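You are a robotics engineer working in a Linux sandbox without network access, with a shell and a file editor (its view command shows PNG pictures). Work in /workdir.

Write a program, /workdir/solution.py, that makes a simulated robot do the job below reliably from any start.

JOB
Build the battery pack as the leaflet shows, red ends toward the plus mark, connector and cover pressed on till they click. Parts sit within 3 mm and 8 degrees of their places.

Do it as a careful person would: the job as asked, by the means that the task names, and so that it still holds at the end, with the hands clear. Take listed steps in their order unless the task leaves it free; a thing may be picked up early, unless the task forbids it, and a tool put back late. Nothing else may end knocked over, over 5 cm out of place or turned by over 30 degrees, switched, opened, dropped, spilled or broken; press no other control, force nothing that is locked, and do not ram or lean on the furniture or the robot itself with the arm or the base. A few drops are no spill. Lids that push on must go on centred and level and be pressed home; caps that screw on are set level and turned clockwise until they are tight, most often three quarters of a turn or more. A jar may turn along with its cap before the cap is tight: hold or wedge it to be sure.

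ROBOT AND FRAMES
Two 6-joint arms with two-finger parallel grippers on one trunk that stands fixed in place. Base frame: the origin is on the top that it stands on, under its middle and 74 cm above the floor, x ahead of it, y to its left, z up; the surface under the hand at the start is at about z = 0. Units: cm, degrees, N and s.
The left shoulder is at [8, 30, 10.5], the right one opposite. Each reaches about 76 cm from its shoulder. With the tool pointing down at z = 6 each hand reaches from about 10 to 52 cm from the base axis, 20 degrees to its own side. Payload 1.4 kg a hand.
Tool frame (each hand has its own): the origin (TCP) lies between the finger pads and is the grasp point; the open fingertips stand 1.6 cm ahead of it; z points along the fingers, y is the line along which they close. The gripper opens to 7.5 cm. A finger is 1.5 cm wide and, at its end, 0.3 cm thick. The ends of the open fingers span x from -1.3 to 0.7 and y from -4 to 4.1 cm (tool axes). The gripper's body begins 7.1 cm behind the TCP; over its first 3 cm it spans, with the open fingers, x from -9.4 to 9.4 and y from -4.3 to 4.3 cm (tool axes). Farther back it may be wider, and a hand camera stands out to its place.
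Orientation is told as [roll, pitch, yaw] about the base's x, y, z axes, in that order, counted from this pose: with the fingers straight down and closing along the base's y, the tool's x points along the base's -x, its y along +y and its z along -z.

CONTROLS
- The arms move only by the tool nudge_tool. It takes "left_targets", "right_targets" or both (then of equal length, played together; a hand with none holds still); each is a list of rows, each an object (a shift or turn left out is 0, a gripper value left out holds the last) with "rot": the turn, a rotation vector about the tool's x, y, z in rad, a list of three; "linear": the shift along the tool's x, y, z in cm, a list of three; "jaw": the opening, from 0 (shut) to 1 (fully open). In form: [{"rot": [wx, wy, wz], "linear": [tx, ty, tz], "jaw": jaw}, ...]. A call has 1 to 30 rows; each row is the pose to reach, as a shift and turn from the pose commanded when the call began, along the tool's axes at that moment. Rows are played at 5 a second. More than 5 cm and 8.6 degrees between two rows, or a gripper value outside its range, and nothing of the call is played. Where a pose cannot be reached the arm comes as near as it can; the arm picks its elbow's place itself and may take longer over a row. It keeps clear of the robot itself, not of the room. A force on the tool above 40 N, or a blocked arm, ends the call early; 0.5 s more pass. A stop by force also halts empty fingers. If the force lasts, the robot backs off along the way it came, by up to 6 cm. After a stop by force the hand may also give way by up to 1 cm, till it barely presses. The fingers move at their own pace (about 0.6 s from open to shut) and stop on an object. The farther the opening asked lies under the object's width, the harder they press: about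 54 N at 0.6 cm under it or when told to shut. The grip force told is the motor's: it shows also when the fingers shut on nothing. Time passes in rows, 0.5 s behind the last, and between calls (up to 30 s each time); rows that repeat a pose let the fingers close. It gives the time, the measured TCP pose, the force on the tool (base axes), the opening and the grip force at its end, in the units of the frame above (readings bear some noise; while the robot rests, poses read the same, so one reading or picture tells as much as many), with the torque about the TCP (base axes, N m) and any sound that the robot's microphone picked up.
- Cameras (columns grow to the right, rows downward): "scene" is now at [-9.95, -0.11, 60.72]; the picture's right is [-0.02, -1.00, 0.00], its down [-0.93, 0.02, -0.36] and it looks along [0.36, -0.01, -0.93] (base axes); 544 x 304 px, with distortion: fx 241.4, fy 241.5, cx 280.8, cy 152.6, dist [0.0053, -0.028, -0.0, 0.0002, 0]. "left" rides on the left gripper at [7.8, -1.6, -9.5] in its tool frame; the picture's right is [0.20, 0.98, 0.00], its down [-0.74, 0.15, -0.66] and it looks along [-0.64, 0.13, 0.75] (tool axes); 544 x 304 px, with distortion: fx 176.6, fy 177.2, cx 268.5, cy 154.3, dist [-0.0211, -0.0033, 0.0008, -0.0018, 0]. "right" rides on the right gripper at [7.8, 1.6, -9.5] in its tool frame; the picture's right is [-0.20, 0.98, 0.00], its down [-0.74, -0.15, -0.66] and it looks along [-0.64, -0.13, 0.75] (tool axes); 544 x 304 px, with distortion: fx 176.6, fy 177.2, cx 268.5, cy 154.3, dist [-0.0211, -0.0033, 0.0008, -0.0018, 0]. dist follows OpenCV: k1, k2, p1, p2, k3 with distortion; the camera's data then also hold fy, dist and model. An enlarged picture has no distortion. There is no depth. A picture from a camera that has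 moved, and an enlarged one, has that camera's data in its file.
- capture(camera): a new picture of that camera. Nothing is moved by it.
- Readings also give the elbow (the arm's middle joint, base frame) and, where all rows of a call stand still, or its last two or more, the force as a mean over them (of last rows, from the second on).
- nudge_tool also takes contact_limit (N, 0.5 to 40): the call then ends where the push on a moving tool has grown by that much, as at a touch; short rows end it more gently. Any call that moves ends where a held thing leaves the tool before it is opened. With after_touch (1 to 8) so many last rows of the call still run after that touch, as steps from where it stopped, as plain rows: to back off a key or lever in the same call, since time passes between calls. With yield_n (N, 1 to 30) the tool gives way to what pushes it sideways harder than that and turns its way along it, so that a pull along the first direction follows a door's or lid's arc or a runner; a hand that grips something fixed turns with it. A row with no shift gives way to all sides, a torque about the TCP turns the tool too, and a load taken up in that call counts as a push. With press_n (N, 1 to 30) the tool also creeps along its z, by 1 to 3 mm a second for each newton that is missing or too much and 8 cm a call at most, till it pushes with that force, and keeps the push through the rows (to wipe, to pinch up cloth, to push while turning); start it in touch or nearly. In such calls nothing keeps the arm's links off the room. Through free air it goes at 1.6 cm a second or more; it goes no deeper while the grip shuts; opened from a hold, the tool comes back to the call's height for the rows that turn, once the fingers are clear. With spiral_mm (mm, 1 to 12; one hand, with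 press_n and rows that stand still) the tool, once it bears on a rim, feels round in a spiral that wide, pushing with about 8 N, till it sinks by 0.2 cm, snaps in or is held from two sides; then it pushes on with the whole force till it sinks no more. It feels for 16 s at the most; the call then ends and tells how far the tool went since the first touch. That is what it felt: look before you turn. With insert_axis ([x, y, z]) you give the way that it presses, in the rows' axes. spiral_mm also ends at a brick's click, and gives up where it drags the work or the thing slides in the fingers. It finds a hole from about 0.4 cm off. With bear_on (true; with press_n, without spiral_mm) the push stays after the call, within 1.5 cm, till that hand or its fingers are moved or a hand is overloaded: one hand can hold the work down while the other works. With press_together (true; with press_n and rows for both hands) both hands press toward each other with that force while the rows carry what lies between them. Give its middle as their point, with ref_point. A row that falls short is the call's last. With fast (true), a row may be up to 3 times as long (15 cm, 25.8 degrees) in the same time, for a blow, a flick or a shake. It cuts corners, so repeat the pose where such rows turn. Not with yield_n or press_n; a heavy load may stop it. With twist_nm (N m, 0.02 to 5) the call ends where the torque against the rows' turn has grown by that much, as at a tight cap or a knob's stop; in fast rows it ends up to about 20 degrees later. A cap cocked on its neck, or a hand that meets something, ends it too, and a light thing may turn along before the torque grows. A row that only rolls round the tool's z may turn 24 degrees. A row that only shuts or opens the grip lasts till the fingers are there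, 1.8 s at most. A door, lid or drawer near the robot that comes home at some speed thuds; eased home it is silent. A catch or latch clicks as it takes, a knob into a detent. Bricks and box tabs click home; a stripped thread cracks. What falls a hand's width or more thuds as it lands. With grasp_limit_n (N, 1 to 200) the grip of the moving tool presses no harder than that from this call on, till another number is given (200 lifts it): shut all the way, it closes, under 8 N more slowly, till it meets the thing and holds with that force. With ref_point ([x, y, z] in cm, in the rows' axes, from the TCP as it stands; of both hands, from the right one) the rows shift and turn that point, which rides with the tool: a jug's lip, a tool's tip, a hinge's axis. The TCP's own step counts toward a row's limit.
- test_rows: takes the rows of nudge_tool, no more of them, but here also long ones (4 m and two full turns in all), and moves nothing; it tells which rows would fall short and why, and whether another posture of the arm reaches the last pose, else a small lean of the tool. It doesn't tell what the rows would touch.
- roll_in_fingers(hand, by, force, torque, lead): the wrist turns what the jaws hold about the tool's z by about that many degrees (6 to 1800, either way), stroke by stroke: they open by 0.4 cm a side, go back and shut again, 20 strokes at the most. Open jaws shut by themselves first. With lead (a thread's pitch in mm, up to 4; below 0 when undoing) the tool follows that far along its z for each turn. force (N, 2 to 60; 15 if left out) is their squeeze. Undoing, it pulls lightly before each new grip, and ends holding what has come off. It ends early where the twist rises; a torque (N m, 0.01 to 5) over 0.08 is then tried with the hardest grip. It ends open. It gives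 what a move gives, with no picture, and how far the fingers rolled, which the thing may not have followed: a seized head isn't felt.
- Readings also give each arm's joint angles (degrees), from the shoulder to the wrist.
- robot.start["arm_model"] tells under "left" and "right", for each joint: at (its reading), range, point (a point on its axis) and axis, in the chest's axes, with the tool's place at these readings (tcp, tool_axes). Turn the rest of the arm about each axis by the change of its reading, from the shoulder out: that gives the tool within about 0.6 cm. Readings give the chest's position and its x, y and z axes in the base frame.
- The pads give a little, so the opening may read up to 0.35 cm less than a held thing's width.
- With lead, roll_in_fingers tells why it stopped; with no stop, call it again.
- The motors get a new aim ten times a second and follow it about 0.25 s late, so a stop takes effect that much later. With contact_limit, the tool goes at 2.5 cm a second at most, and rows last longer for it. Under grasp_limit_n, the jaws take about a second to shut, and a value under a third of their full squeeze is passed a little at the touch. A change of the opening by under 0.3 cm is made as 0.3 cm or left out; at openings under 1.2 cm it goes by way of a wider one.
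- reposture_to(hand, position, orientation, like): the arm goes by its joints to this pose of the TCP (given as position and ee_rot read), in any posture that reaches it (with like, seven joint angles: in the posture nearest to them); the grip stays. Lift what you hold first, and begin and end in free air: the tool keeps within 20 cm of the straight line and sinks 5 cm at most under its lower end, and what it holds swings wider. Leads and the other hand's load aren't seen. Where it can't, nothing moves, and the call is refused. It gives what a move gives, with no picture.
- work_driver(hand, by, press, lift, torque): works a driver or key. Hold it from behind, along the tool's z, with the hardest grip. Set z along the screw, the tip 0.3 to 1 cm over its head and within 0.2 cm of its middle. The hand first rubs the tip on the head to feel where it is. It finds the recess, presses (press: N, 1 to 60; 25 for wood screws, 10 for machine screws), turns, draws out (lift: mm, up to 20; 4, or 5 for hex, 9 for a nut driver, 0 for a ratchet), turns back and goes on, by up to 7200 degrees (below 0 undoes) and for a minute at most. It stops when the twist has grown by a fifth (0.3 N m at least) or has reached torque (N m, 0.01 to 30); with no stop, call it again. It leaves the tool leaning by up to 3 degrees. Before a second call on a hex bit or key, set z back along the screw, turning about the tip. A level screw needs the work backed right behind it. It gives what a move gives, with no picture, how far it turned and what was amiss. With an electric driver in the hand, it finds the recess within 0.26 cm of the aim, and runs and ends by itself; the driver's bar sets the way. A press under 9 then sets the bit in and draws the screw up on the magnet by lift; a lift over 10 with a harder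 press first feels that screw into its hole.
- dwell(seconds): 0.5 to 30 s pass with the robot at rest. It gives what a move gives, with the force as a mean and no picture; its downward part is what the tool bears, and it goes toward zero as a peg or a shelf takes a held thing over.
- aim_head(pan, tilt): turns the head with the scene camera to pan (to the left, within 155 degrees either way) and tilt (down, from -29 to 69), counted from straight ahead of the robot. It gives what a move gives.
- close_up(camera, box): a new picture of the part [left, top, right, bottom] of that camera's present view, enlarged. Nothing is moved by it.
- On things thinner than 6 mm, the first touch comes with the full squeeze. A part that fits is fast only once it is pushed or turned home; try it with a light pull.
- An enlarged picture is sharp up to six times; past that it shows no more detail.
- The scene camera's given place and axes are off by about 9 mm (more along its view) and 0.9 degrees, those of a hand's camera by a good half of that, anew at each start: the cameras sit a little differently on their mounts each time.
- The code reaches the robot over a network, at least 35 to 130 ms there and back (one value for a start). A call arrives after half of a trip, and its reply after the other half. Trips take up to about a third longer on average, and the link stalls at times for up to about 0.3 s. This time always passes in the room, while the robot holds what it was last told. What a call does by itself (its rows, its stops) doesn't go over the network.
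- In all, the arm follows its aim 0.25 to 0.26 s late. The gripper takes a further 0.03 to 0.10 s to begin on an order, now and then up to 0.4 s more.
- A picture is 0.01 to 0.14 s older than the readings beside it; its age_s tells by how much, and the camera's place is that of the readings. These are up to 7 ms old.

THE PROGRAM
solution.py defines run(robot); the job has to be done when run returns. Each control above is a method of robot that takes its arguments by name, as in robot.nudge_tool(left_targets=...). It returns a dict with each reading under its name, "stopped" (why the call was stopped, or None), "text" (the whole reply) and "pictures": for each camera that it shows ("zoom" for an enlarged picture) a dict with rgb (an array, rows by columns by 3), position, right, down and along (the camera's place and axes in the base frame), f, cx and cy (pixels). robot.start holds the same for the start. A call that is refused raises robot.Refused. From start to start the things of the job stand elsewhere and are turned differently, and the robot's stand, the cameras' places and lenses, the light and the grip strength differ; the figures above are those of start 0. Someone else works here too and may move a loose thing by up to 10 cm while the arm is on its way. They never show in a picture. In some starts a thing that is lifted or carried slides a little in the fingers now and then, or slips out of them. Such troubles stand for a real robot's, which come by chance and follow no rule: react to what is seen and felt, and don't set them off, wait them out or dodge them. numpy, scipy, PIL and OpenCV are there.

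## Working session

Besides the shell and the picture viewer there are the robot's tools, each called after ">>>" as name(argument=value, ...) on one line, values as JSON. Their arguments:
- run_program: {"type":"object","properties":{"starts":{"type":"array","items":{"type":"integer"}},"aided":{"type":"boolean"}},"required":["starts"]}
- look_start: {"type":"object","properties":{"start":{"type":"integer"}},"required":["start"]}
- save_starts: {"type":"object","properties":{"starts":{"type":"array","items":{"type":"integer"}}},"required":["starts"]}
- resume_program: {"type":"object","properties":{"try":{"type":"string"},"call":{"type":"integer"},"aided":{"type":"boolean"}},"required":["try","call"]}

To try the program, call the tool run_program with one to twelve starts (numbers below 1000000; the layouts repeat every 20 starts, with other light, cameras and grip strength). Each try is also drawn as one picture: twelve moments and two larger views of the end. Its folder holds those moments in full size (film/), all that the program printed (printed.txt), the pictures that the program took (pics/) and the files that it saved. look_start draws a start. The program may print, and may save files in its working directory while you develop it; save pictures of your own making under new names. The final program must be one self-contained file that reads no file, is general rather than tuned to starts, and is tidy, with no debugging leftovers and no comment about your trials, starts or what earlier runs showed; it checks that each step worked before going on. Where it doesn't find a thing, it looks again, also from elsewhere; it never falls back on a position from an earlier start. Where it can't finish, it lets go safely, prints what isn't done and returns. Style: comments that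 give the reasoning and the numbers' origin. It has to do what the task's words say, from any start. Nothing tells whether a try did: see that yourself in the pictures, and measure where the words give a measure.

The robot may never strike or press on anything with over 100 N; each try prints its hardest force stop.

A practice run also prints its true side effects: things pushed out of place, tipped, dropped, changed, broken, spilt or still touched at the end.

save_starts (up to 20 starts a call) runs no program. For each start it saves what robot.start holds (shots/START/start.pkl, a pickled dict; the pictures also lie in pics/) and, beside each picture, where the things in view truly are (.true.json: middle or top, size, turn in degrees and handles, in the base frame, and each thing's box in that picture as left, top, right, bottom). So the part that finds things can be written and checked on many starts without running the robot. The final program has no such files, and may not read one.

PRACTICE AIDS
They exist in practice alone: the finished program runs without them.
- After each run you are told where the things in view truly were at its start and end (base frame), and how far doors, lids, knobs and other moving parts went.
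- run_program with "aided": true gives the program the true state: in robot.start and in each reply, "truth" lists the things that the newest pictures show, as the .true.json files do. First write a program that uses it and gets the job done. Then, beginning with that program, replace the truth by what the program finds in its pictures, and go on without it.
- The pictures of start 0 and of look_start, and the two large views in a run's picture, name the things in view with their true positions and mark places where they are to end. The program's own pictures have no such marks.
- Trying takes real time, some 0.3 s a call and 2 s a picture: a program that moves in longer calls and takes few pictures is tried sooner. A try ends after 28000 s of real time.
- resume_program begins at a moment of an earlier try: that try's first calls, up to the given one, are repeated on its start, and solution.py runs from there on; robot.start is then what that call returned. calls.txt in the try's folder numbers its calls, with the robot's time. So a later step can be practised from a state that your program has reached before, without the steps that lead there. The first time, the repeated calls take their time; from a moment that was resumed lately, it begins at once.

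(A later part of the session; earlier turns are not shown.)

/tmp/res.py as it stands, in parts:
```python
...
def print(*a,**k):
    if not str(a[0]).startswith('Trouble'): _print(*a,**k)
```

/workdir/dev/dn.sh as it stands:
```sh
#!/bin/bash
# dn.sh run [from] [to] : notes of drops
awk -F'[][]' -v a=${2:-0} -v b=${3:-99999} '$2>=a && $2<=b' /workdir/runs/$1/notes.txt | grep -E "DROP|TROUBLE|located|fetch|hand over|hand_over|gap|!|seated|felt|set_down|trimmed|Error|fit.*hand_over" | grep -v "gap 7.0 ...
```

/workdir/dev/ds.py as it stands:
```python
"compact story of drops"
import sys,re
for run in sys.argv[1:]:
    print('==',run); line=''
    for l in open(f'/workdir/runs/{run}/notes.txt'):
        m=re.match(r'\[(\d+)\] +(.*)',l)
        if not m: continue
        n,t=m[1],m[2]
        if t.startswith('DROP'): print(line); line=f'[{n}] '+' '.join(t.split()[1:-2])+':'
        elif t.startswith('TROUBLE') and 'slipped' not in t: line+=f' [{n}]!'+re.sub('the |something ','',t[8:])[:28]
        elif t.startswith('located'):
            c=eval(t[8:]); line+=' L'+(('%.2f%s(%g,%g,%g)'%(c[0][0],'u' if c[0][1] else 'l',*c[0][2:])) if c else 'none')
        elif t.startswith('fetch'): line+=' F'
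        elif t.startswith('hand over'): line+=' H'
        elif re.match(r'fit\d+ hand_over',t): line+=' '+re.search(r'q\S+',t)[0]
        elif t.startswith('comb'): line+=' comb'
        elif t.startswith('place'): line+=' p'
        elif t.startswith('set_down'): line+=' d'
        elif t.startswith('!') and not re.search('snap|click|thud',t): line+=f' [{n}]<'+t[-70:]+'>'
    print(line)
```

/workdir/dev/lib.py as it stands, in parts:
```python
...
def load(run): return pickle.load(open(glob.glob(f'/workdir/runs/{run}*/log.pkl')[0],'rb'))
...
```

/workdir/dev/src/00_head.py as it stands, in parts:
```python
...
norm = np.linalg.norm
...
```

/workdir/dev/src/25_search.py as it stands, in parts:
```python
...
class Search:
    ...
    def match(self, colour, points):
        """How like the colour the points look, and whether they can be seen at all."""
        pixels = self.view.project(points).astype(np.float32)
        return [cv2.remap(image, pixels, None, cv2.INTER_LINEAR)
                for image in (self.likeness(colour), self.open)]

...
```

>>> run_program(starts=[71,75,76,77,78], aided=true)

```text
start 71: the program ran to its end; ended at 487 s after 409 calls; force stops 1, the hardest at 40 N; side effects: none; picture: runs/047_start71/film.png
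truly, at the start (base frame, cm): battery cell middle [20.9, 22.5, 1.5], turned 90.0 degrees; battery cell middle [20.9, 17.9, 1.5], turned 90.0 degrees; battery cell middle [20.9, 13.3, 1.5], turned 90.0 degrees; battery cell middle [20.9, 8.7, 1.5], turned 90.0 degrees; battery cell middle [20.9, 4.1, 1.5], turned 90.0 degrees; battery cell middle [20.9, -0.5, 1.5], turned 90.0 degrees; blue contact plate middle [20.9, -16.9, 1.4], turned -90.0 degrees; white contact plate middle [20.9, -6.5, 1.4], turned -90.0 degrees; white contact plate middle [20.9, -22.1, 1.4], turned -90.0 degrees; red contact plate middle [20.9, -11.7, 1.4], turned -90.0 degrees; protection board middle [36.1, -25.2, 0.9], turned -128.0 degrees; battery connector middle [27.6, -33.5, 0.8], turned -140.0 degrees; battery cover middle [42.9, 9.9, 0.6], turned -93.0 degrees; lid hinge middle [33.9, 36.0, 1.4], turned 0.0 degrees; lid hinge middle [33.9, 41.0, 1.4], turned 0.0 degrees; coin cell middle [26.4, 33.0, 1.0], turned -90.0 degrees
truly, at the end (base frame, cm): battery cell middle [20.9, 22.5, 1.5], turned 90.0 degrees; battery cell middle [20.9, 17.9, 1.5], turned 90.0 degrees; battery cell middle [20.9, 13.3, 1.5], turned 90.0 degrees; battery cell middle [20.9, 8.7, 1.5], turned 90.0 degrees; battery cell middle [20.9, 4.1, 1.5], turned 90.0 degrees; battery cell middle [20.9, -0.5, 1.5], turned 90.0 degrees; blue contact plate middle [20.9, -16.9, 1.4], turned -90.0 degrees; white contact plate middle [20.9, -6.5, 1.4], turned -90.0 degrees; white contact plate middle [20.9, -22.1, 1.4], turned -90.0 degrees; red contact plate middle [20.9, -11.7, 1.4], turned -90.0 degrees; protection board middle [36.8, -2.2, 1.9], turned -90.0 degrees; battery connector middle [27.6, -33.5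, 0.8], turned -140.0 degrees; battery cover middle [42.9, 9.9, 0.6], turned -93.0 degrees; memory stick middle [19.6, 50.0, 1.0], turned -90.0 degrees; processor middle [26.4, 51.8, 1.0], turned 0.0 degrees; radio card middle [26.4, 45.0, 1.0], turned -90.0 degrees
RuntimeError('stuck')

start 75: the program ran to its end; ended at 1906 s after 1300 calls; force stops 0; side effects: none; picture: runs/047_start75/film.png
truly, at the start (base frame, cm): battery cell middle [25.9, 22.5, 1.5], turned 90.0 degrees; battery cell middle [25.9, 17.9, 1.5], turned 90.0 degrees; battery cell middle [25.9, 13.3, 1.5], turned 90.0 degrees; battery cell middle [25.9, 8.7, 1.5], turned 90.0 degrees; battery cell middle [25.9, 4.1, 1.5], turned 90.0 degrees; battery cell middle [25.9, -0.5, 1.5], turned 90.0 degrees; blue contact plate middle [25.9, -16.9, 1.4], turned -90.0 degrees; white contact plate middle [25.9, -6.5, 1.4], turned -90.0 degrees; white contact plate middle [25.9, -22.1, 1.4], turned -90.0 degrees; red contact plate middle [25.9, -11.7, 1.4], turned -90.0 degrees; protection board middle [39.0, -22.3, 0.9], turned -16.0 degrees; battery connector middle [51.3, -27.4, 0.8], turned -12.0 degrees; battery cover middle [48.5, 10.5, 0.6], turned -96.0 degrees; lid hinge middle [38.9, 36.0, 1.4], turned 0.0 degrees; coin cell middle [31.4, 33.0, 1.0], turned -90.0 degrees; lid hinge middle [38.9, 41.0, 1.4], turned 0.0 degrees
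truly, at the end (base frame, cm): battery connector middle [38.3, -12.3, 2.0], turned -90.0 degrees; battery cover middle [38.3, 0.0, 2.8], turned -89.0 degrees; memory stick middle [24.6, 50.0, 1.0], turned -90.0 degrees; memory stick middle [24.6, 39.8, 1.0], turned -90.0 degrees; processor middle [31.4, 51.8, 1.0], turned 0.0 degrees; radio card middle [31.4, 45.0, 1.0], turned -90.0 degrees; port board middle [31.4, 38.5, 1.3], turned -90.0 degrees; speaker middle [38.9, 52.5, 1.4], turned -90.0 degrees; speaker middle [38.9, 47.3, 1.4], turned -90.0 degrees; coin cell middle [31.4, 33.0, 1.0], turned -90.0 degrees; lid hinge middle [38.9, 41.0, 1.4], turned 0.0 degrees; lid hinge middle [38.9, 36.0, 1.4], turned 0.0 degrees; flat battery middle [47.4, 46.0, 1.3], turned -90.0 degrees
The pack is built.

start 76: the program ran to its end; ended at 1736 s after 826 calls; force stops 0; side effects: none; picture: runs/047_start76/film.png
truly, at the start (base frame, cm): battery cell middle [25.9, 22.5, 1.5], turned 90.0 degrees; battery cell middle [25.9, 17.9, 1.5], turned 90.0 degrees; battery cell middle [25.6, 13.3, 1.5], turned 90.0 degrees; battery cell middle [25.9, 8.7, 1.5], turned 90.0 degrees; battery cell middle [25.9, 4.1, 1.5], turned 90.0 degrees; battery cell middle [26.0, -0.5, 1.5], turned 90.0 degrees; blue contact plate middle [25.9, -16.9, 1.4], turned -90.0 degrees; white contact plate middle [25.9, -6.5, 1.4], turned -90.0 degrees; white contact plate middle [25.9, -22.1, 1.4], turned -90.0 degrees; red contact plate middle [25.9, -11.7, 1.4], turned -90.0 degrees; protection board middle [45.2, -14.7, 1.2], turned -115.0 degrees; battery connector middle [34.3, -18.3, 0.8], turned -54.0 degrees; battery cover middle [47.6, 10.7, 0.6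], turned -90.0 degrees; lid hinge middle [38.9, 36.0, 1.4], turned 0.0 degrees; coin cell middle [31.4, 33.0, 1.0], turned -90.0 degrees; lid hinge middle [38.9, 41.0, 1.4], turned 0.0 degrees
truly, at the end (base frame, cm): battery cell middle [25.9, 22.5, 1.5], turned 90.0 degrees; battery cell middle [25.9, 17.9, 1.5], turned 90.0 degrees; battery cell middle [25.6, 13.3, 1.5], turned 90.0 degrees; battery cell middle [25.9, 8.7, 1.5], turned 90.0 degrees; battery cell middle [25.9, 4.1, 1.5], turned 90.0 degrees; battery cell middle [26.0, -0.5, 1.5], turned 90.0 degrees; blue contact plate middle [37.9, 10.6, 2.1], turned 90.0 degrees; white contact plate middle [37.0, 2.7, 3.0], turned -89.0 degrees; white contact plate middle [37.8, -3.6, 2.1], turned -90.0 degrees; red contact plate middle [25.9, -11.7, 1.4], turned -90.0 degrees; protection board middle [40.7, -0.1, 2.1], turned -90.0 degrees; battery connector middle [34.3, -18.3, 0.8], turned -54.0 degrees; battery cover middle [47.7, 10.6, 0.6], turned -91.0 degrees; leaflet middle [64.8, -2.0, 13.3], turned -90.0 degrees; coin cell middle [31.4, 33.0, 1.0], turned -90.0 degrees; lid hinge middle [38.9, 36.0, 1.4], turned 0.0 degrees
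RuntimeError('stuck2')

start 77: the program ran to its end; ended at 2247 s after 1521 calls; force stops 0; side effects: none; picture: runs/047_start77/film.png
truly, at the start (base frame, cm): battery cell middle [25.9, 22.5, 1.5], turned 90.0 degrees; battery cell middle [25.9, 17.9, 1.5], turned 90.0 degrees; battery cell middle [25.9, 13.3, 1.5], turned 90.0 degrees; battery cell middle [25.9, 8.7, 1.5], turned 90.0 degrees; battery cell middle [25.8, 4.1, 1.5], turned 90.0 degrees; battery cell middle [26.3, -2.8, 1.4], turned 92.0 degrees; blue contact plate middle [25.9, -16.9, 1.4], turned -90.0 degrees; white contact plate middle [25.9, -6.5, 1.4], turned -90.0 degrees; white contact plate middle [25.9, -22.1, 1.4], turned -90.0 degrees; red contact plate middle [25.9, -11.7, 1.4], turned -90.0 degrees; protection board middle [43.9, -25.7, 0.9], turned -87.0 degrees; battery connector middle [34.0, -18.7, 0.8], turned -13.0 degrees; battery cover middle [48.5, 13.1, 0.6], turned -88.0 degrees; lid hinge middle [38.9, 36.0, 1.4], turned 0.0 degrees; coin cell middle [31.4, 33.0, 1.0], turned -90.0 degrees; lid hinge middle [38.9, 41.0, 1.4], turned 0.0 degrees
truly, at the end (base frame, cm): battery cell middle [36.8, 7.1, 2.1], turned 0.0 degrees; battery cell middle [39.0, 0.0, 2.1], turned 0.0 degrees; battery cell middle [39.1, 7.0, 2.1], turned 180.0 degrees; battery cell middle [36.7, -7.2, 2.1], turned 0.0 degrees; battery cell middle [36.8, 0.0, 2.1], turned 0.0 degrees; battery cell middle [39.0, -7.1, 2.1], turned -180.0 degrees; protection board middle [40.6, 0.0, 2.1], turned -90.0 degrees; battery connector middle [40.0, -16.3, 0.6], turned 180.0 degrees; battery cover middle [48.5, 13.1, 0.6], turned -88.0 degrees; memory stick middle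 [24.6, 39.8, 1.0], turned -90.0 degrees; port board middle [31.4, 38.5, 1.3], turned -90.0 degrees; coin cell middle [31.4, 33.0, 1.0], turned -90.0 degrees; memory stick middle [24.6, 50.0, 1.0], turned -90.0 degrees; radio card middle [31.4, 45.0, 1.0], turned -90.0 degrees; processor middle [31.4, 51.8, 1.0], turned 0.0 degrees; lid hinge middle [38.9, 36.0, 1.4], turned 0.0 degrees
RuntimeError('stuck2')

start 78: the program ran to its end; ended at 1556 s after 1097 calls; force stops 0; side effects: none; picture: runs/047_start78/film.png
truly, at the start (base frame, cm): battery cell middle [25.9, 32.5, 1.5], turned 90.0 degrees; battery cell middle [25.9, 27.9, 1.5], turned 90.0 degrees; battery cell middle [26.4, 23.3, 1.5], turned 90.0 degrees; battery cell middle [25.9, 18.7, 1.5], turned 90.0 degrees; battery cell middle [25.9, 14.1, 1.5], turned 90.0 degrees; battery cell middle [26.0, 6.6, 1.4], turned 91.0 degrees; blue contact plate middle [25.9, -6.9, 1.4], turned -90.0 degrees; white contact plate middle [25.9, 3.5, 1.4], turned -90.0 degrees; white contact plate middle [25.9, -12.1, 1.4], turned -90.0 degrees; red contact plate middle [25.9, -1.7, 1.4], turned -90.0 degrees; protection board middle [28.6, -22.6, 0.9], turned -45.0 degrees; battery connector middle [18.2, -0.1, 0.8], turned 27.0 degrees; battery cover middle [46.3, 22.9, 0.6], turned -73.0 degrees; coin cell middle [31.4, 43.0, 1.0], turned -90.0 degrees; lid hinge middle [38.9, 46.0, 1.4], turned 0.0 degrees; port board middle [31.4, 48.5, 1.3], turned -90.0 degrees
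truly, at the end (base frame, cm): battery cell middle [38.9, 10.0, 2.1], turned 180.0 degrees; battery cell middle [39.1, 17.2, 2.1], turned 180.0 degrees; battery cell middle [36.7, 17.0, 2.1], turned -180.0 degrees; battery cell middle [38.9, 2.8, 2.1], turned 0.0 degrees; battery cell middle [36.7, 10.1, 2.1], turned 0.0 degrees; battery cell middle [36.7, 2.8, 2.1], turned 180.0 degrees; blue contact plate middle [37.9, 20.7, 2.1], turned -90.0 degrees; white contact plate middle [38.0, 6.4, 2.1], turned 91.0 degrees; red contact plate middle [37.9, -0.7, 2.1], turned -90.0 degrees; protection board middle [40.7, 10.1, 2.1], turned -90.0 degrees; battery connector middle [38.3, -2.3, 2.0], turned -90.0 degrees; battery cover middle [43.4, 16.4, 2.1], turned -89.0 degrees; memory stick middle [24.6, 49.8, 1.0], turned -90.0 degrees; memory stick middle [24.6, 60.0, 1.0], turned -90.0 degrees; port board middle [31.4, 48.5, 1.3], turned -90.0 degrees; radio card middle [31.4, 55.0, 1.0], turned -90.0 degrees
RuntimeError('stuck')
```

```bash
cd /workdir; python3 dev/ds.py 047_start{71,75,76,77,78} | cut -c1-420
```

```text
== 047_start71
 p
[70] board mid: L0.19u(3.6,-2.3,1.8) p [128]!holds hand off its place d [130]<s are from after the stop); the commanded pose is now the measured one> [131]<! reposture_to stops so far: 1, the hardest at 40 N> [132]<! nudge_tool stops so far: 1, the hardest at 40 N> [133]<! nudge_tool stops so far: 1, the hardest at 40 N> [134]<! nudge_tool stops so far: 1, the hardest at 40 N> [140]<! nudge_tool stops so far: 1, the 
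== 047_start75
 p
[70] board end: L0.27u(2.5,-0.5,3.1) F d p p
[176] blue plate end: L0.45l(0.5,10.1,2) F H q0.66 d p p
[290] white plate mid: L0.91l(-10.7,-20.3,0.2) F H q0.46 d p
[407] white plate lift: L0.70u(-24.6,-10.5,1.2) F d [463]!fingers didn't close on whit L0.79l(-23.7,13.5,-0.2) F H q0.42 d p p
[579] red plate trim: L0.67u(-0.4,-10.7,2.1) p p p
[678] cell mid: L0.40u(-1.6,1.2,3.3) F d p
[774] cell lift: L0.43u(-27.7,8,0.7) p p
[887] cell lift: L0.34u(-27.7,8.5,0.4) p p
[975] connector trim: L0.47u(0.1,-12.6,2.2) F d p L0.71u(-0,-12.3,2.2) F [1103]!connector doesn't sit in its d p p
[1196] cover mid: L0.42u(5.4,3.6,0.9) F [1218]!fingers didn't close on cove L0.75u(8.6,4.3,0.6) F d p
== 047_start76
 p
[68] board mid: L0.30u(6.5,-10.6,0.9) p p
[141] blue plate end: L0.64u(-1.3,9.9,3) F d p p
[231] white plate end: L0.50u(4.8,15.4,2.8) L0.48u(16.9,9.9,1) F [268]!fingers didn't close on whit Lnone p comb [363]!white plate keeps turning up comb [403]!white plate keeps turning up comb [460]!fingers didn't close on whit Lnone comb [511]!no grasp brings white plate  comb [555]!holds hand off its place comb [607]!fingers didn't close on whit L0.17u(11,6.5,2.8) comb [661]!no grasp brings white plate  comb [702]!
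== 047_start77
 p
[69] board mid: L0.26u(5.1,-6.3,0.9) F d p [149]!a pose is out of reach p
[179] blue plate trim: L0.34u(-0.3,10.7,2) p
[230] white plate trim: L0.53u(-0.8,-3,2.4) F d p p
[322] white plate mid: L0.82l(-9.1,1.4,0.6) F H q0.56 d p
[437] red plate lift: L0.39u(-12.2,-11.9,0.8) F d [493]!red plate isn't where it was comb [571]!no red plate is to be seen L0.59l(-25.3,8.1,0.3) F H q0.64 d p p p
[741] cell lift: L0.44u(-12.3,8.7,1.3) p p
[813] cell end: L0.51u(0.8,-7,2) p
[860] cell mid: L0.36u(-7.5,10.7,1) L0.43u(-7.5,10.7,0.9) p p p
[977] connector end: L0.31u(1.9,-18,0.7) L0.30u(1.7,-18,0.7) F [1012]!fingers didn't close on conn L0.00u(-0.1,-12.3,2) comb [1071]!no grasp brings connector to comb [1116]!no grasp brings connector to comb [1161]!no grasp brings connector to comb [1206]!no grasp brings connector to comb [1251]!no grasp brings connector to comb [1296]!no grasp brings connector to comb [1341]!no grasp brings connector to comb [1386]!n
== 047_start78
 comb p
[117] board mid: L0.50l(0.5,-16.1,-0.4) F H q0.62 d p p
[221] blue plate trim: L0.40u(-0.3,10.7,2.1)
[267] white plate lift: L0.36u(-12.4,-6.9,1.5) F d [327]!fingers didn't close on whit L0.70l(-19.3,-15.9,0.1) L0.81u(-18.7,-16.1,-0.7) p [415]!fingers didn't close on whit L0.80u(-19.8,-16,-0.6) F d
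[440] white plate trim: L0.15l(-6.5,33.7,-0.4) [482]!fingers didn't close on whit L0.52l(-3.7,28.6,-0.3) F H q0.54 d p p
[593] red plate trim: L0.54u(-0.3,-10.6,2.1) p p
[674] cell end: L0.46u(0.8,7.2,2.1) p
[721] cell end: L0.51u(-1.5,0.1,2) p
[767] cell end: L0.21u(-2.3,7.9,3) F d p p p p
[911] connector mid: L0.54u(-6.9,-10.9,0.6) L0.72u(-7,-11,0.7) F d p p
[1033] cover mid: L0.51u(4.9,6.4,2.3) [1049]!no grasp reaches cover L0.25u(4.9,6.6,1.9) [1064]!no grasp reaches cover L0.25u(4.9,6.6,2.1) [1078]!no grasp reaches cover L0.28u(4.9,6.7,1.8) [1092]!no grasp reaches cover
```

```bash
cd /workdir; cat > dev/ft.py <<'EOF'
"fetch estimates against the truth"
import sys,re,pickle,numpy as np
for run in sys.argv[1:]:
    C=pickle.load(open(f'/workdir/runs/{run}/calls.pkl','rb'))
    for l in open(f'/workdir/runs/{run}/notes.txt'):
        m=re.match(r'\[(\d+)\] +fetch (\w+) (\S+) \[(.*?)\] \[(.*?)\] (\S+) \[(.*?)\] \[(.*?)\]',l)
        if not m: continue
        n=int(m[1]); p,z=(np.array(m[i].split(),float) for i in (7,8)); T=[]
        for c in C[n-8:n]: T+=c[2].get('truth',[])
        b=C[n-1][2]['base']; t=min(T,key=lambda t:np.linalg.norm(np.add(t['centre'],b)[:2]-p[:2]))
        print(run[-2:],n,t['name'].replace('battery ','')[:9],'dz %.1f'%(p[2]-t['centre'][2]),'z',t['centre'][2],'tilt true',t['tilt'],'est',z[:2],'cost',m[6])
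EOF
python3 dev/ft.py 047_start{75,76,77,78} 045_start{70,73,74}; W=200 dev/dn.sh 047_start71 86 131 | head -12
```

```text
75 87 protectio dz 0.1 z 3.0 tilt true 0 est [0.02 0.  ] cost -0.4
75 192 blue cont dz -0.3 z 2.3 tilt true 90 est [-0.    0.04] cost 3.9
75 306 white con dz -0.5 z 0.7 tilt true 90 est [0.01 0.01] cost 4.5
75 423 white con dz 0.3 z 0.9 tilt true 180 est [ 0.24 -0.01] cost -0.2
75 477 white con dz -0.4 z 0.2 tilt true 90 est [0.04 0.01] cost -0.2
75 694 cell dz 0.2 z 3.1 tilt true 110 est [ 0.02 -0.38] cost 1.5
75 991 connector dz -0.1 z 2.3 tilt true 9 est [-0.16  0.  ] cost -0.2
75 1095 connector dz 0.1 z 2.1 tilt true 0 est [-0.    0.01] cost 0.6
75 1212 cover dz -0.8 z 1.7 tilt true 22 est [0.3  0.01] cost 10.4
75 1232 cover dz -0.0 z 0.6 tilt true 0 est [0.01 0.  ] cost 1.3
76 159 blue cont dz 0.0 z 3.0 tilt true 0 est [0.01 0.  ] cost -1.2
76 261 cover dz 0.4 z 0.6 tilt true 0 est [-0.54  0.48] cost 11.3
77 85 protectio dz -0.0 z 0.9 tilt true 0 est [-0.01  0.01] cost 3.6
77 246 white con dz -0.2 z 2.6 tilt true 40 est [-0.09  0.47] cost 1.4
77 338 white con dz -0.1 z 0.7 tilt true 90 est [-0.02 -0.05] cost 1.1
77 453 red conta dz -0.6 z 1.4 tilt true 0 est [0.01 0.16] cost -0.0
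77 585 red conta dz 0.1 z 0.2 tilt true 90 est [-0.01  0.01] cost -0.2
77 1005 connector dz 0.1 z 0.6 tilt true 90 est [-0.25 -0.6 ] cost -1.2
78 133 protectio dz -0.7 z 0.3 tilt true 90 est [-0.03  0.04] cost -0.2
78 283 white con dz 0.1 z 1.4 tilt true 0 est [0.01 0.4 ] cost -0.2
78 429 white con dz -0.8 z 0.2 tilt true 90 est [-0.26 -0.01] cost -0.2
78 496 white con dz -0.5 z 0.2 tilt true 90 est [ 0.01 -0.01] cost -0.2
78 783 cell dz -0.0 z 3.0 tilt true 93 est [ 0.01 -0.03] cost 0.4
78 939 connector dz -0.1 z 0.8 tilt true 0 est [-0.11 -0.01] cost -0.5
70 86 protectio dz -0.4 z 2.6 tilt true 5 est [-0.01 -0.04] cost 1.1
70 282 white con dz -0.1 z 1.4 tilt true 0 est [ 0.01 -0.27] cost 2.0
70 367 red conta dz 0.0 z 2.3 tilt true 90 est [-0.08  0.08] cost 1.0
70 552 white con dz 1.0 z 2.1 tilt true 7 est [0.07 0.24] cost 4.9
70 765 cell dz 0.1 z 2.1 tilt true 90 est [0.   0.01] cost 14.3
70 788 cell dz 0.0 z 2.1 tilt true 90 est [0.   0.01] cost 15.2
73 86 protectio dz -0.1 z 0.3 tilt true 90 est [-0.  0.] cost 5.5
73 293 white con dz 0.0 z 3.0 tilt true 0 est [ 0. -0.] cost 1.3
73 433 red conta dz -0.5 z 1.4 tilt true 0 est [0.   0.25] cost 0.1
73 490 red conta dz -0.3 z 0.2 tilt true 90 est [-0.03 -0.01] cost -0.2
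73 598 cell dz 0.0 z 3.0 tilt true 89 est [-0.  0.] cost -0.6
74 133 blue cont dz -0.1 z 0.7 tilt true 90 est [0.02 0.04] cost 5.4
74 306 white con dz 0.0 z 0.2 tilt true 90 est [0.03 0.03] cost -1.2
74 347 white con dz 0.1 z 0.2 tilt true 90 est [ 0.06 -0.04] cost -1.2
74 739 connector dz 0.0 z 2.2 tilt true 29 est [-0.    0.48] cost 1.8
74 840 cover dz -0.6 z 1.2 tilt true 10 est [0.11 0.03] cost 8.1
74 865 cover dz -0.0 z 1.1 tilt true 10 est [0.18 0.03] cost 3.7
74 886 cover dz -0.1 z 1.2 tilt true 9 est [0.18 0.02] cost 5.8
[87]    located [(0.19, True, 3.6, -2.3, 1.8), (0.19, True, 3.6, -2.3, 1.8), (0.18, True, 3.6, -2.3, 1.8), (0.18, True, 3.6, -2.3, 1.8)]
[116]    gap 0 -> 0.68 60.0
[127]    trimmed [-0.89  2.66  2.51  3.8   1.13  0.69]
[128] TROUBLE something holds the hand off its place
[129] set_down left t=156
[130]    ! nudge_tool stops so far: 1, the hardest at 40 N | stopped in row 9 (left hand): the force on the tool passed its limit at 40 N (the readings are from after the stop); the commanded pose is 
[131]    ! reposture_to stops so far: 1, the hardest at 40 N
[131] TROUBLE the board has slipped out of the fingers
```

```bash
cd /workdir && wc -l dev/src/* && cat mk.sh && ls runs | tail -20
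```

```text
    86 dev/src/00_head.py
   257 dev/src/10_shapes.py
   239 dev/src/20_vision.py
   173 dev/src/25_search.py
   292 dev/src/30_arm.py
   911 dev/src/40_job.py
  1958 total
#!/bin/bash
cd /workdir; if [ "$1" = final ]; then cat dev/src/*.py | sed '/^ *note(/d' > solution.py; else cat dev/src/*.py dev/hooks.py $@ > solution.py; fi; python3 -m py_compile solution.py
cd /tmp; OMP_NUM_THREADS=1 python3 - <<'E'
import pickle,runpy
g=runpy.run_path('/workdir/solution.py')
if 'note' in g: g['note']('x'); g['print']('ok') if 'print' in g else 0
import builtins,dis,types
def names(c):
    for i in dis.get_instructions(c):
        if i.opname=='LOAD_GLOBAL': yield i.argval
    for k in c.co_consts:
        if isinstance(k,types.CodeType): yield from names(k)
bad={n for n in names(compile(open('/workdir/solution.py').read(),'s','exec')) if n not in g and not hasattr(builtins,n)}
if bad: print('UNDEFINED',bad)
E
042_start68
042_start72
043_start69
043_start70
043_start73
043_start74
044_start69
044_start70
044_start73
044_start74
045_start69
045_start70
045_start73
045_start74
046_start74
047_start71
047_start75
047_start76
047_start77
047_start78
```

```bash
cd /workdir && cat dev/src/00_head.py dev/src/10_shapes.py
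```

```text
"""Builds the battery pack: board, four contact plates, six cells, connector, cover.

The seats leave about half a millimetre of play and the arms are read some millimetres
wrong, so nothing is placed by the readings alone. Shape models of the jig and the parts
are fitted to the edges in enlarged pictures; the hand camera then tells where the held
part stands over its seat, and the arm is corrected until both agree.

All poses are 4 x 4 matrices in the jig's frame: origin on the table under the middle of
the case, z up, y along the case toward the minus mark. Units: cm, degrees, N.
"""
import contextlib
import functools
import itertools
import re

import cv2
import numpy as np
from scipy.optimize import linear_sum_assignment
from scipy.spatial import ConvexHull
from scipy.spatial.distance import cdist
from scipy.spatial.transform import Rotation

X, Y, Z = np.eye(3)
HERE = np.eye(4)
inv = np.linalg.inv
norm = np.linalg.norm


class Trouble(Exception):
    """A step didn't come out as it should; it may have left a part lying anyhow."""

    def __init__(self, message, stray=None):
        super().__init__(message)
        self.stray = stray


# ---------------------------------------------------------------------------- geometry

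def frame(at=(0, 0, 0), axes=np.eye(3)):
    """The pose (or stack of poses) with this origin and these axes as columns."""
    pose = np.tile(np.eye(4), np.broadcast_shapes(np.shape(at)[:-1], np.shape(axes)[:-2]) + (1, 1))
    pose[..., :3, :3], pose[..., :3, 3] = axes, at
    return pose


def turn(vector):
    """The pose that turns by this rotation vector."""
    return frame(axes=Rotation.from_rotvec(np.radians(vector)).as_matrix())


def carry(pose, points):
    """Points of a pose's frame, told in the frame around it."""
    if pose.ndim == 3:
        return points @ pose[:, :3, :3].transpose(0, 2, 1) + pose[:, None, :3, 3]
    return points @ pose[:3, :3].T + pose[:3, 3]


def shifted(pose, by):
    """The pose moved by a vector of the frame around it."""
    return frame(by) @ pose


def displaced(step, pivot):
    """The motion that shifts by step[:3] and turns by step[3:], in and about a pivot pose."""
    return pivot @ frame(step[:3]) @ turn(step[3:]) @ inv(pivot)


def between(a, b):
    """Shift and turn, in the outer frame's axes, that bring pose a to pose b."""
    turning = Rotation.from_matrix((b @ inv(a))[..., :3, :3]).as_rotvec(degrees=True)
    return np.concatenate([b[..., :3, 3] - a[..., :3, 3], turning], -1)


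def moved(pose, step):
    """The pose shifted and turned (about its own origin) in the outer frame's axes."""
    step = np.asarray(step, float)
    return frame(pose[..., :3, 3] + step[..., :3], (turn(step[..., 3:]) @ pose)[..., :3, :3])


def unit(v):
    return v / np.maximum(norm(v, axis=-1, keepdims=True), 1e-9)


def angle(a, b):
    return np.degrees(np.arccos(np.clip(unit(a) @ unit(b), -1, 1)))


# ------------------------------------------------------------------------------ shapes

# Colours of upward faces as the cameras show them, with the table counted as 1, 1, 1.
TABLE, WHITE, STEEL = (1, 1, 1), (1.15, 1.2, 1.3), (1, 1, 1.05)
BLACK, DARK, PINK = (.33, .34, .38), (.2, .2, .22), (1.08, .84, 1.01)
JIG_BLUE, BLUE, RED = (.2, .6, 1), (.35, .5, 1.04), (1.02, .32, .31)
TEAL, GREEN, YELLOW, OCHRE = (.32, .85, .85), (.33, .58, .44), (1.15, .88, .25), (.6, .45, .13)


class Solid:
    """A convex piece of one colour, its edges rounded by radius.

    A print lies flat on another piece and hides nothing; a plain piece shows its outline only.
    """

    def __init__(self, corners, colour, radius=0., is_print=False, plain=False):
        corners = np.array(corners, float)
        self.corners, self.colour = corners, np.array(colour, float)
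        self.radius, self.is_print, self.plain = radius, is_print, plain or is_print
        hull = ConvexHull(corners)
        _, first, face = np.unique(np.round(hull.equations, 4) + 0., axis=0,
                                   return_index=True, return_inverse=True)
        self.planes, face = hull.equations[first], face.ravel()
        self.triangles, self.normals = corners[hull.simplices], hull.equations[:, :3]
        self.edges = []         # both ends and the normals of both faces
        for i, (triangle, neighbours) in enumerate(zip(hull.simplices, hull.neighbors)):
            for k, j in enumerate(neighbours):
                if face[i] < face[j]:
                    self.edges.append([*corners[np.delete(triangle, k)],
                                       self.planes[face[i], :3], self.planes[face[j], :3]])


def box(x, y, z, colour, **options):
    return Solid(list(itertools.product(x, y, z)), colour, **options)


def centred(size, colour, **options):
    return box(*[(-s / 2, s / 2) for s in size], colour, **options)


def prism(axis, span, middle, radius, colour, sides=24, **options):
    """A cylinder along one axis; middle holds its other two coordinates."""
    ring = [(middle[0] + radius * np.cos(a), middle[1] + radius * np.sin(a))
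            for a in np.linspace(0, 2 * np.pi, sides, endpoint=False)]
    return Solid([np.insert(p, axis, s) for p in ring for s in span], colour, **options)


def rod(a, b, radius):
    """A rough cylinder between two points."""
    along = unit(np.subtract(b, a))
    across = unit(np.cross(along, (.6, .7, .4)))
    ring = radius * Rotation.from_rotvec(np.arange(8)[:, None] * np.pi / 4 * along).apply(across)
    return Solid(np.vstack([a + ring, b + ring]), BLACK)


class Shape:
    """A rigid thing made of solids."""

    def __init__(self, solids):
        self.solids, self.bulk = solids, [s for s in solids if not s.is_print]
        corners = np.vstack([s.corners for s in self.bulk])
        self.low, self.high = corners.min(0), corners.max(0)
        self.size = self.high - self.low
        self.box = np.array(list(itertools.product(*zip(self.low, self.high))))
        most = max(len(s.planes) for s in self.bulk)
        self.planes = np.array([np.resize(s.planes, (most, 4)) for s in self.bulk], np.float32)
        self.colours = np.array([s.colour for s in self.bulk])
        ordered = self.bulk + [s for s in solids if s.is_print]
        self.edges = np.array([e for s in ordered for e in s.edges])
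        self.owner = np.array([i for i, s in enumerate(ordered) for _ in s.edges])
        self.edge_colour = np.array([s.colour for s in ordered])[self.owner]
        self.edge_radius = np.array([s.radius for s in ordered])[self.owner]
        self.edge_plain = np.array([s.plain for s in ordered])[self.owner]

    def posed(self, pose):
        return Shape([Solid(carry(pose, s.corners), s.colour, s.radius, s.is_print, s.plain)
                      for s in self.solids])

    def skin(self):
        """Points spread evenly over the outside: places, normals, colours, area of each."""
        triangles = np.vstack([s.triangles for s in self.solids])
        normals = np.vstack([s.normals for s in self.solids])
        colours = np.array([s.colour for s in self.solids for _ in s.triangles])
        sides = triangles[:, 1:] - triangles[:, :1]
        areas = np.cumsum(norm(np.cross(sides[:, 0], sides[:, 1]), axis=1)) / 2
        count = 900
        face = np.searchsorted(areas, (np.arange(count) + .5) / count * areas[-1])
        share = np.arange(count)[:, None] * (.7549, .5698) % 1         # an even sequence
        share = np.where(share.sum(1, keepdims=True) > 1, 1 - share, share)
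        points = triangles[face, 0] + np.einsum("nk,nki->ni", share, sides[face])
        lifted = np.c_[points + .002 * normals[face], np.ones(count)]
        bare = np.all([(lifted @ s.planes.T).max(1) > 0 for s in self.solids], 0)
        return points[bare], normals[face][bare], colours[face][bare], areas[-1] / count

    def clearance(self, pose, points, far=3.):
        """How far points lie outside the shape; from `far` on, outside its box."""
        local = carry(inv(pose), points)
        room = np.maximum(self.low - local, local - self.high).max(-1)
        near = room < far
        inside = local[near].astype(np.float32)
        room[near] = np.min([(inside @ s[:, :3].T + s[:, 3]).max(1) for s in self.planes], 0)
        return room

    def cast(self, pose, eye, rays, skip=None):
        """Distance, colour and normal where rays meet the shape; skip names a solid for each ray."""
        depth, (colour, normal) = np.full(len(rays), np.inf), np.zeros((2, len(rays), 3))
        eye, rays = carry(inv(pose), eye), rays @ pose[:3, :3] + 1e-9
        ends = (np.array([self.low, self.high])[:, None] - eye) / rays
        near = np.flatnonzero(np.maximum(ends.min(0).max(1), 0) <= ends.max(0).min(1))
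        if not len(near):
            return depth, colour, normal
        solids, faces, _ = self.planes.shape
        flat = self.planes.transpose(1, 0, 2).reshape(-1, 4)
        slope = (flat[:, :3] @ rays[near].T.astype(np.float32)).reshape(faces, solids, -1)
        slope[slope == 0] = 1e-9
        meet = -(flat @ np.append(eye, 1).astype(np.float32)).reshape(faces, solids, 1) / slope
        entries = np.where(slope < 0, meet, -np.inf)
        enter, leave = entries.max(0), np.where(slope > 0, meet, np.inf).min(0)
        enter[(enter > leave) | (enter < 0)] = np.inf
        index = np.arange(len(near))
        if skip is not None:
            own = skip[near] < solids
            enter[skip[near][own], index[own]] = np.inf
        solid = enter.argmin(0)
        normal[near] = self.planes[solid, entries[:, solid, index].argmax(0), :3] @ pose[:3, :3].T
        depth[near], colour[near] = enter[solid, index], self.colours[solid]
        return depth, colour, normal


def lit(colour, normal, rays=None, ground=None):
    """The light comes from above: upright faces show about half as bright. Seen at a
    grazing angle a face mirrors the shaded ground behind it (Schlick's rule)."""
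    colour = colour * (.5 + .5 * np.clip(normal[:, 2:], -.3, 1))
    if ground is None:
        return colour
    mirrored = (1 - np.abs(np.sum(normal * rays, 1, keepdims=True))) ** 5
    return colour + mirrored * (.8 * ground - colour)


# The jig and the case, measured from enlarged pictures taken all round them.
JIG_TOP, FLOOR, RIM = 1.02, 1.2, 2.1
RIB_X, CHANNEL_PITCH, PLATE_PITCH = -.372, 2.2, 7.1
BOARD_X, SOCKET_Y, SOCKET_RIM = 2.4, -12.35, 1.7


def rib(x, y, top=RIM, lead=(1, 1, 1, 1)):
    """A wall of the case, with a lead-in of 0.09 x 0.14 on its -x, +x, -y, +y sides."""
    x, y, cut = sorted(x), sorted(y), .09 * np.array(lead)
    crest = (x[0] + cut[0], x[1] - cut[1]), (y[0] + cut[2], y[1] - cut[3]), (top,)
    return Solid([*itertools.product(x, y, (FLOOR, top - .14)), *itertools.product(*crest)], BLACK)


def jig_shape():
    ink = (JIG_TOP, JIG_TOP + .003)
    solids = [box((-5.08, 4.35), (-14.49, 14.49), (0, JIG_TOP), JIG_BLUE, radius=.25, plain=True),
              box((-4.77, -3.37), (-11.453, -9.853), ink, RED, is_print=True),
              box((-3.946, -3.546), (10.257, 11.091), ink, WHITE, is_print=True),
              box((-2.95, 2.95), (-13.25, 11.2), (JIG_TOP, FLOOR), BLACK),
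              box((1.975, 2.105), (-10.9, 10.9), (FLOOR, 1.88), BLACK)]
    solids += [prism(2, ink, (x, y), .304, STEEL, sides=16, is_print=True)
               for x in (-4.518, 3.785) for y in (-13.92, 13.92)]
    for x in RIB_X + CHANNEL_PITCH * np.arange(-1, 2):
        for y in PLATE_PITCH * np.arange(-1, 2):
            solids.append(rib((x - .154, x + .154), (y - 3.312, y + 3.312)))
    for s in (-1, 1):
        inward = (s > 0, s < 0)
        solids += [rib((2.7 * s, 2.95 * s), (-11.2, 11.2), lead=inward + (0, 0)),
                   rib((-2.7, 2.7), (10.9 * s, 11.2 * s), lead=(0, 0) + inward),
                   rib((2.105, 2.7), (6.06 * s, 6.675 * s), lead=(0, 0) + inward)]
        for t in (-1, 1):
            solids += [rib((1.2 * s, 1.8 * s), SOCKET_Y + t * np.array([.636, .848]),
                           SOCKET_RIM, (0, 0, t > 0, t < 0)),
                       rib((1.835 * s, 2.047 * s), SOCKET_Y + t * np.array([.3, .6]),
                           SOCKET_RIM, inward + (0, 0))]
    return Shape(solids)


# Every part has its origin in its middle, x along its length and z up as it is built in;
# the fingers close along its y. The red end of a cell and of the cover is at +x.

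def board_shape():
    chips = [box((x - w / 2, x + w / 2), (-.225, .225), (-h / 2, h / 2), DARK, radius=.02)
             for x, w, h in ((0, 1.2, 1), (2.4, .7, .6), (-2.4, .7, .6), (4.5, .9, .5), (-4.5, .9, .5))]
    return Shape([centred((12, .2, 1.8), GREEN, radius=.03), *chips])


def plate_shape(colour):
    return Shape([centred((4.5, .34, 1.8), colour, radius=.04),
                  centred((3.4, .39, .7), STEEL, plain=True)])


def cell_shape():
    return Shape([prism(0, (-3.2, 2.1), (0, 0), .91, TEAL),
                  prism(0, (2.1, 3.145), (0, 0), .91, RED),
                  prism(0, (3.145, 3.25), (0, 0), .38, STEEL, plain=True),
                  prism(0, (-3.22, -3.2), (0, 0), .65, STEEL, plain=True)])


def connector_shape():
    slots = [box((x - .046, x + .046), (-.44, .44), (.8, .805), OCHRE, is_print=True)
             for x in .45 * np.arange(-3, 4)]
    return Shape([centred((3.6, 1.2, 1.6), YELLOW, radius=.1, plain=True), *slots])


def cover_shape():
    return Shape([centred((22.4, 5.89, 1.2), BLACK, radius=.04, plain=True),
                  box((-8, 4.03), (-2.005, 2.005), (.6, .605), WHITE, is_print=True),
                  box((8.02, 10.03), (-2.51, 2.51), (.6, .605), RED, is_print=True)])


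JIG = jig_shape()
CASE = Shape([solid for solid in JIG.solids if tuple(solid.colour) == BLACK])
BED = Shape([solid for solid in JIG.solids if solid not in CASE.solids])
TABLE_TOP = Shape([box((-200, 200), (-200, 200), (-1, 0), TABLE)]), HERE


# The hand in its tool frame, measured from its own camera's pictures at several openings.
TIP, TIP_X = 1.6, (-.85, .25)
TIP_MIDDLE = np.array([np.mean(TIP_X), 0, TIP])


def finger_section(side, gap, height, inner, outer):
    """Corners of a finger at a height over its tip; the far edge leans back by 41 degrees."""
    return [(x, side * (gap / 2 + y + .03 * height), TIP - height)
            for x in (TIP_X[0] - .87 * height, TIP_X[1] + .01 * height) for y in (inner, outer)]


@functools.lru_cache(64)
def fingers_shape(gap):
    solids = []
    for side in (-1, 1):
        for start, end, radius in (((.08, 0, .15), (6.6, 0, .15), 0),               # pad
                                   ((0, .1, .31), (6.6, .1, 1.23), .07),            # blade
                                   ((2.76, .12, .7), (6.6, .12, 2.15), .07)):       # root
            solids.append(Solid(finger_section(side, gap, *start) + finger_section(side, gap, *end),
                                BLACK, radius=radius, plain=True))
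    return Shape(solids)


def hand_points(gap):
    """Points on the fingers' outside, and on the gripper's body, camera and wrist."""
    fingers = [np.linspace(*finger_section(side, gap, height, 0, thick)[1::2], 5)
               for side in (-1, 1) for height, thick in ((0, .31), (.6, .41), (1.2, .52), (2, .65),
                                                         (2.76, .78), (4.5, 1.4), (6.6, 2.15))]
    ring = turn(np.arange(0, 360, 30)[:, None] * Z)[:, :3, 0]
    body = [ring * radius + (-4.4, 0, z) for radius, z in ((5, -7.1), (5.5, -12), (7, -17), (5, -24))]
    body.append(list(itertools.product((-9.4, .6, 6.5, 9.4), (-3.5, 0, 3.5), (-7.6, -11))))
    return np.vstack(fingers), np.vstack(body)


# The head's mast and the arms' feet, in the base frame. The robot keeps itself off the
# feet's plates as if they were as high as the first joint.
ROBOT = Shape([prism(2, (0, 1.5), (0, 0), 5.7, BLACK, 12), rod((0, 0, 0), (-4, 0, 30), 3.6),
               *[rod((6, y, 0), (6, y, 14), 5.5) for y in (-30, 30)],
               *[box((2.3, 9.7), (y - 10.2, y + 10.2), (0, 6.4), BLACK) for y in (-30, 30)]])
```

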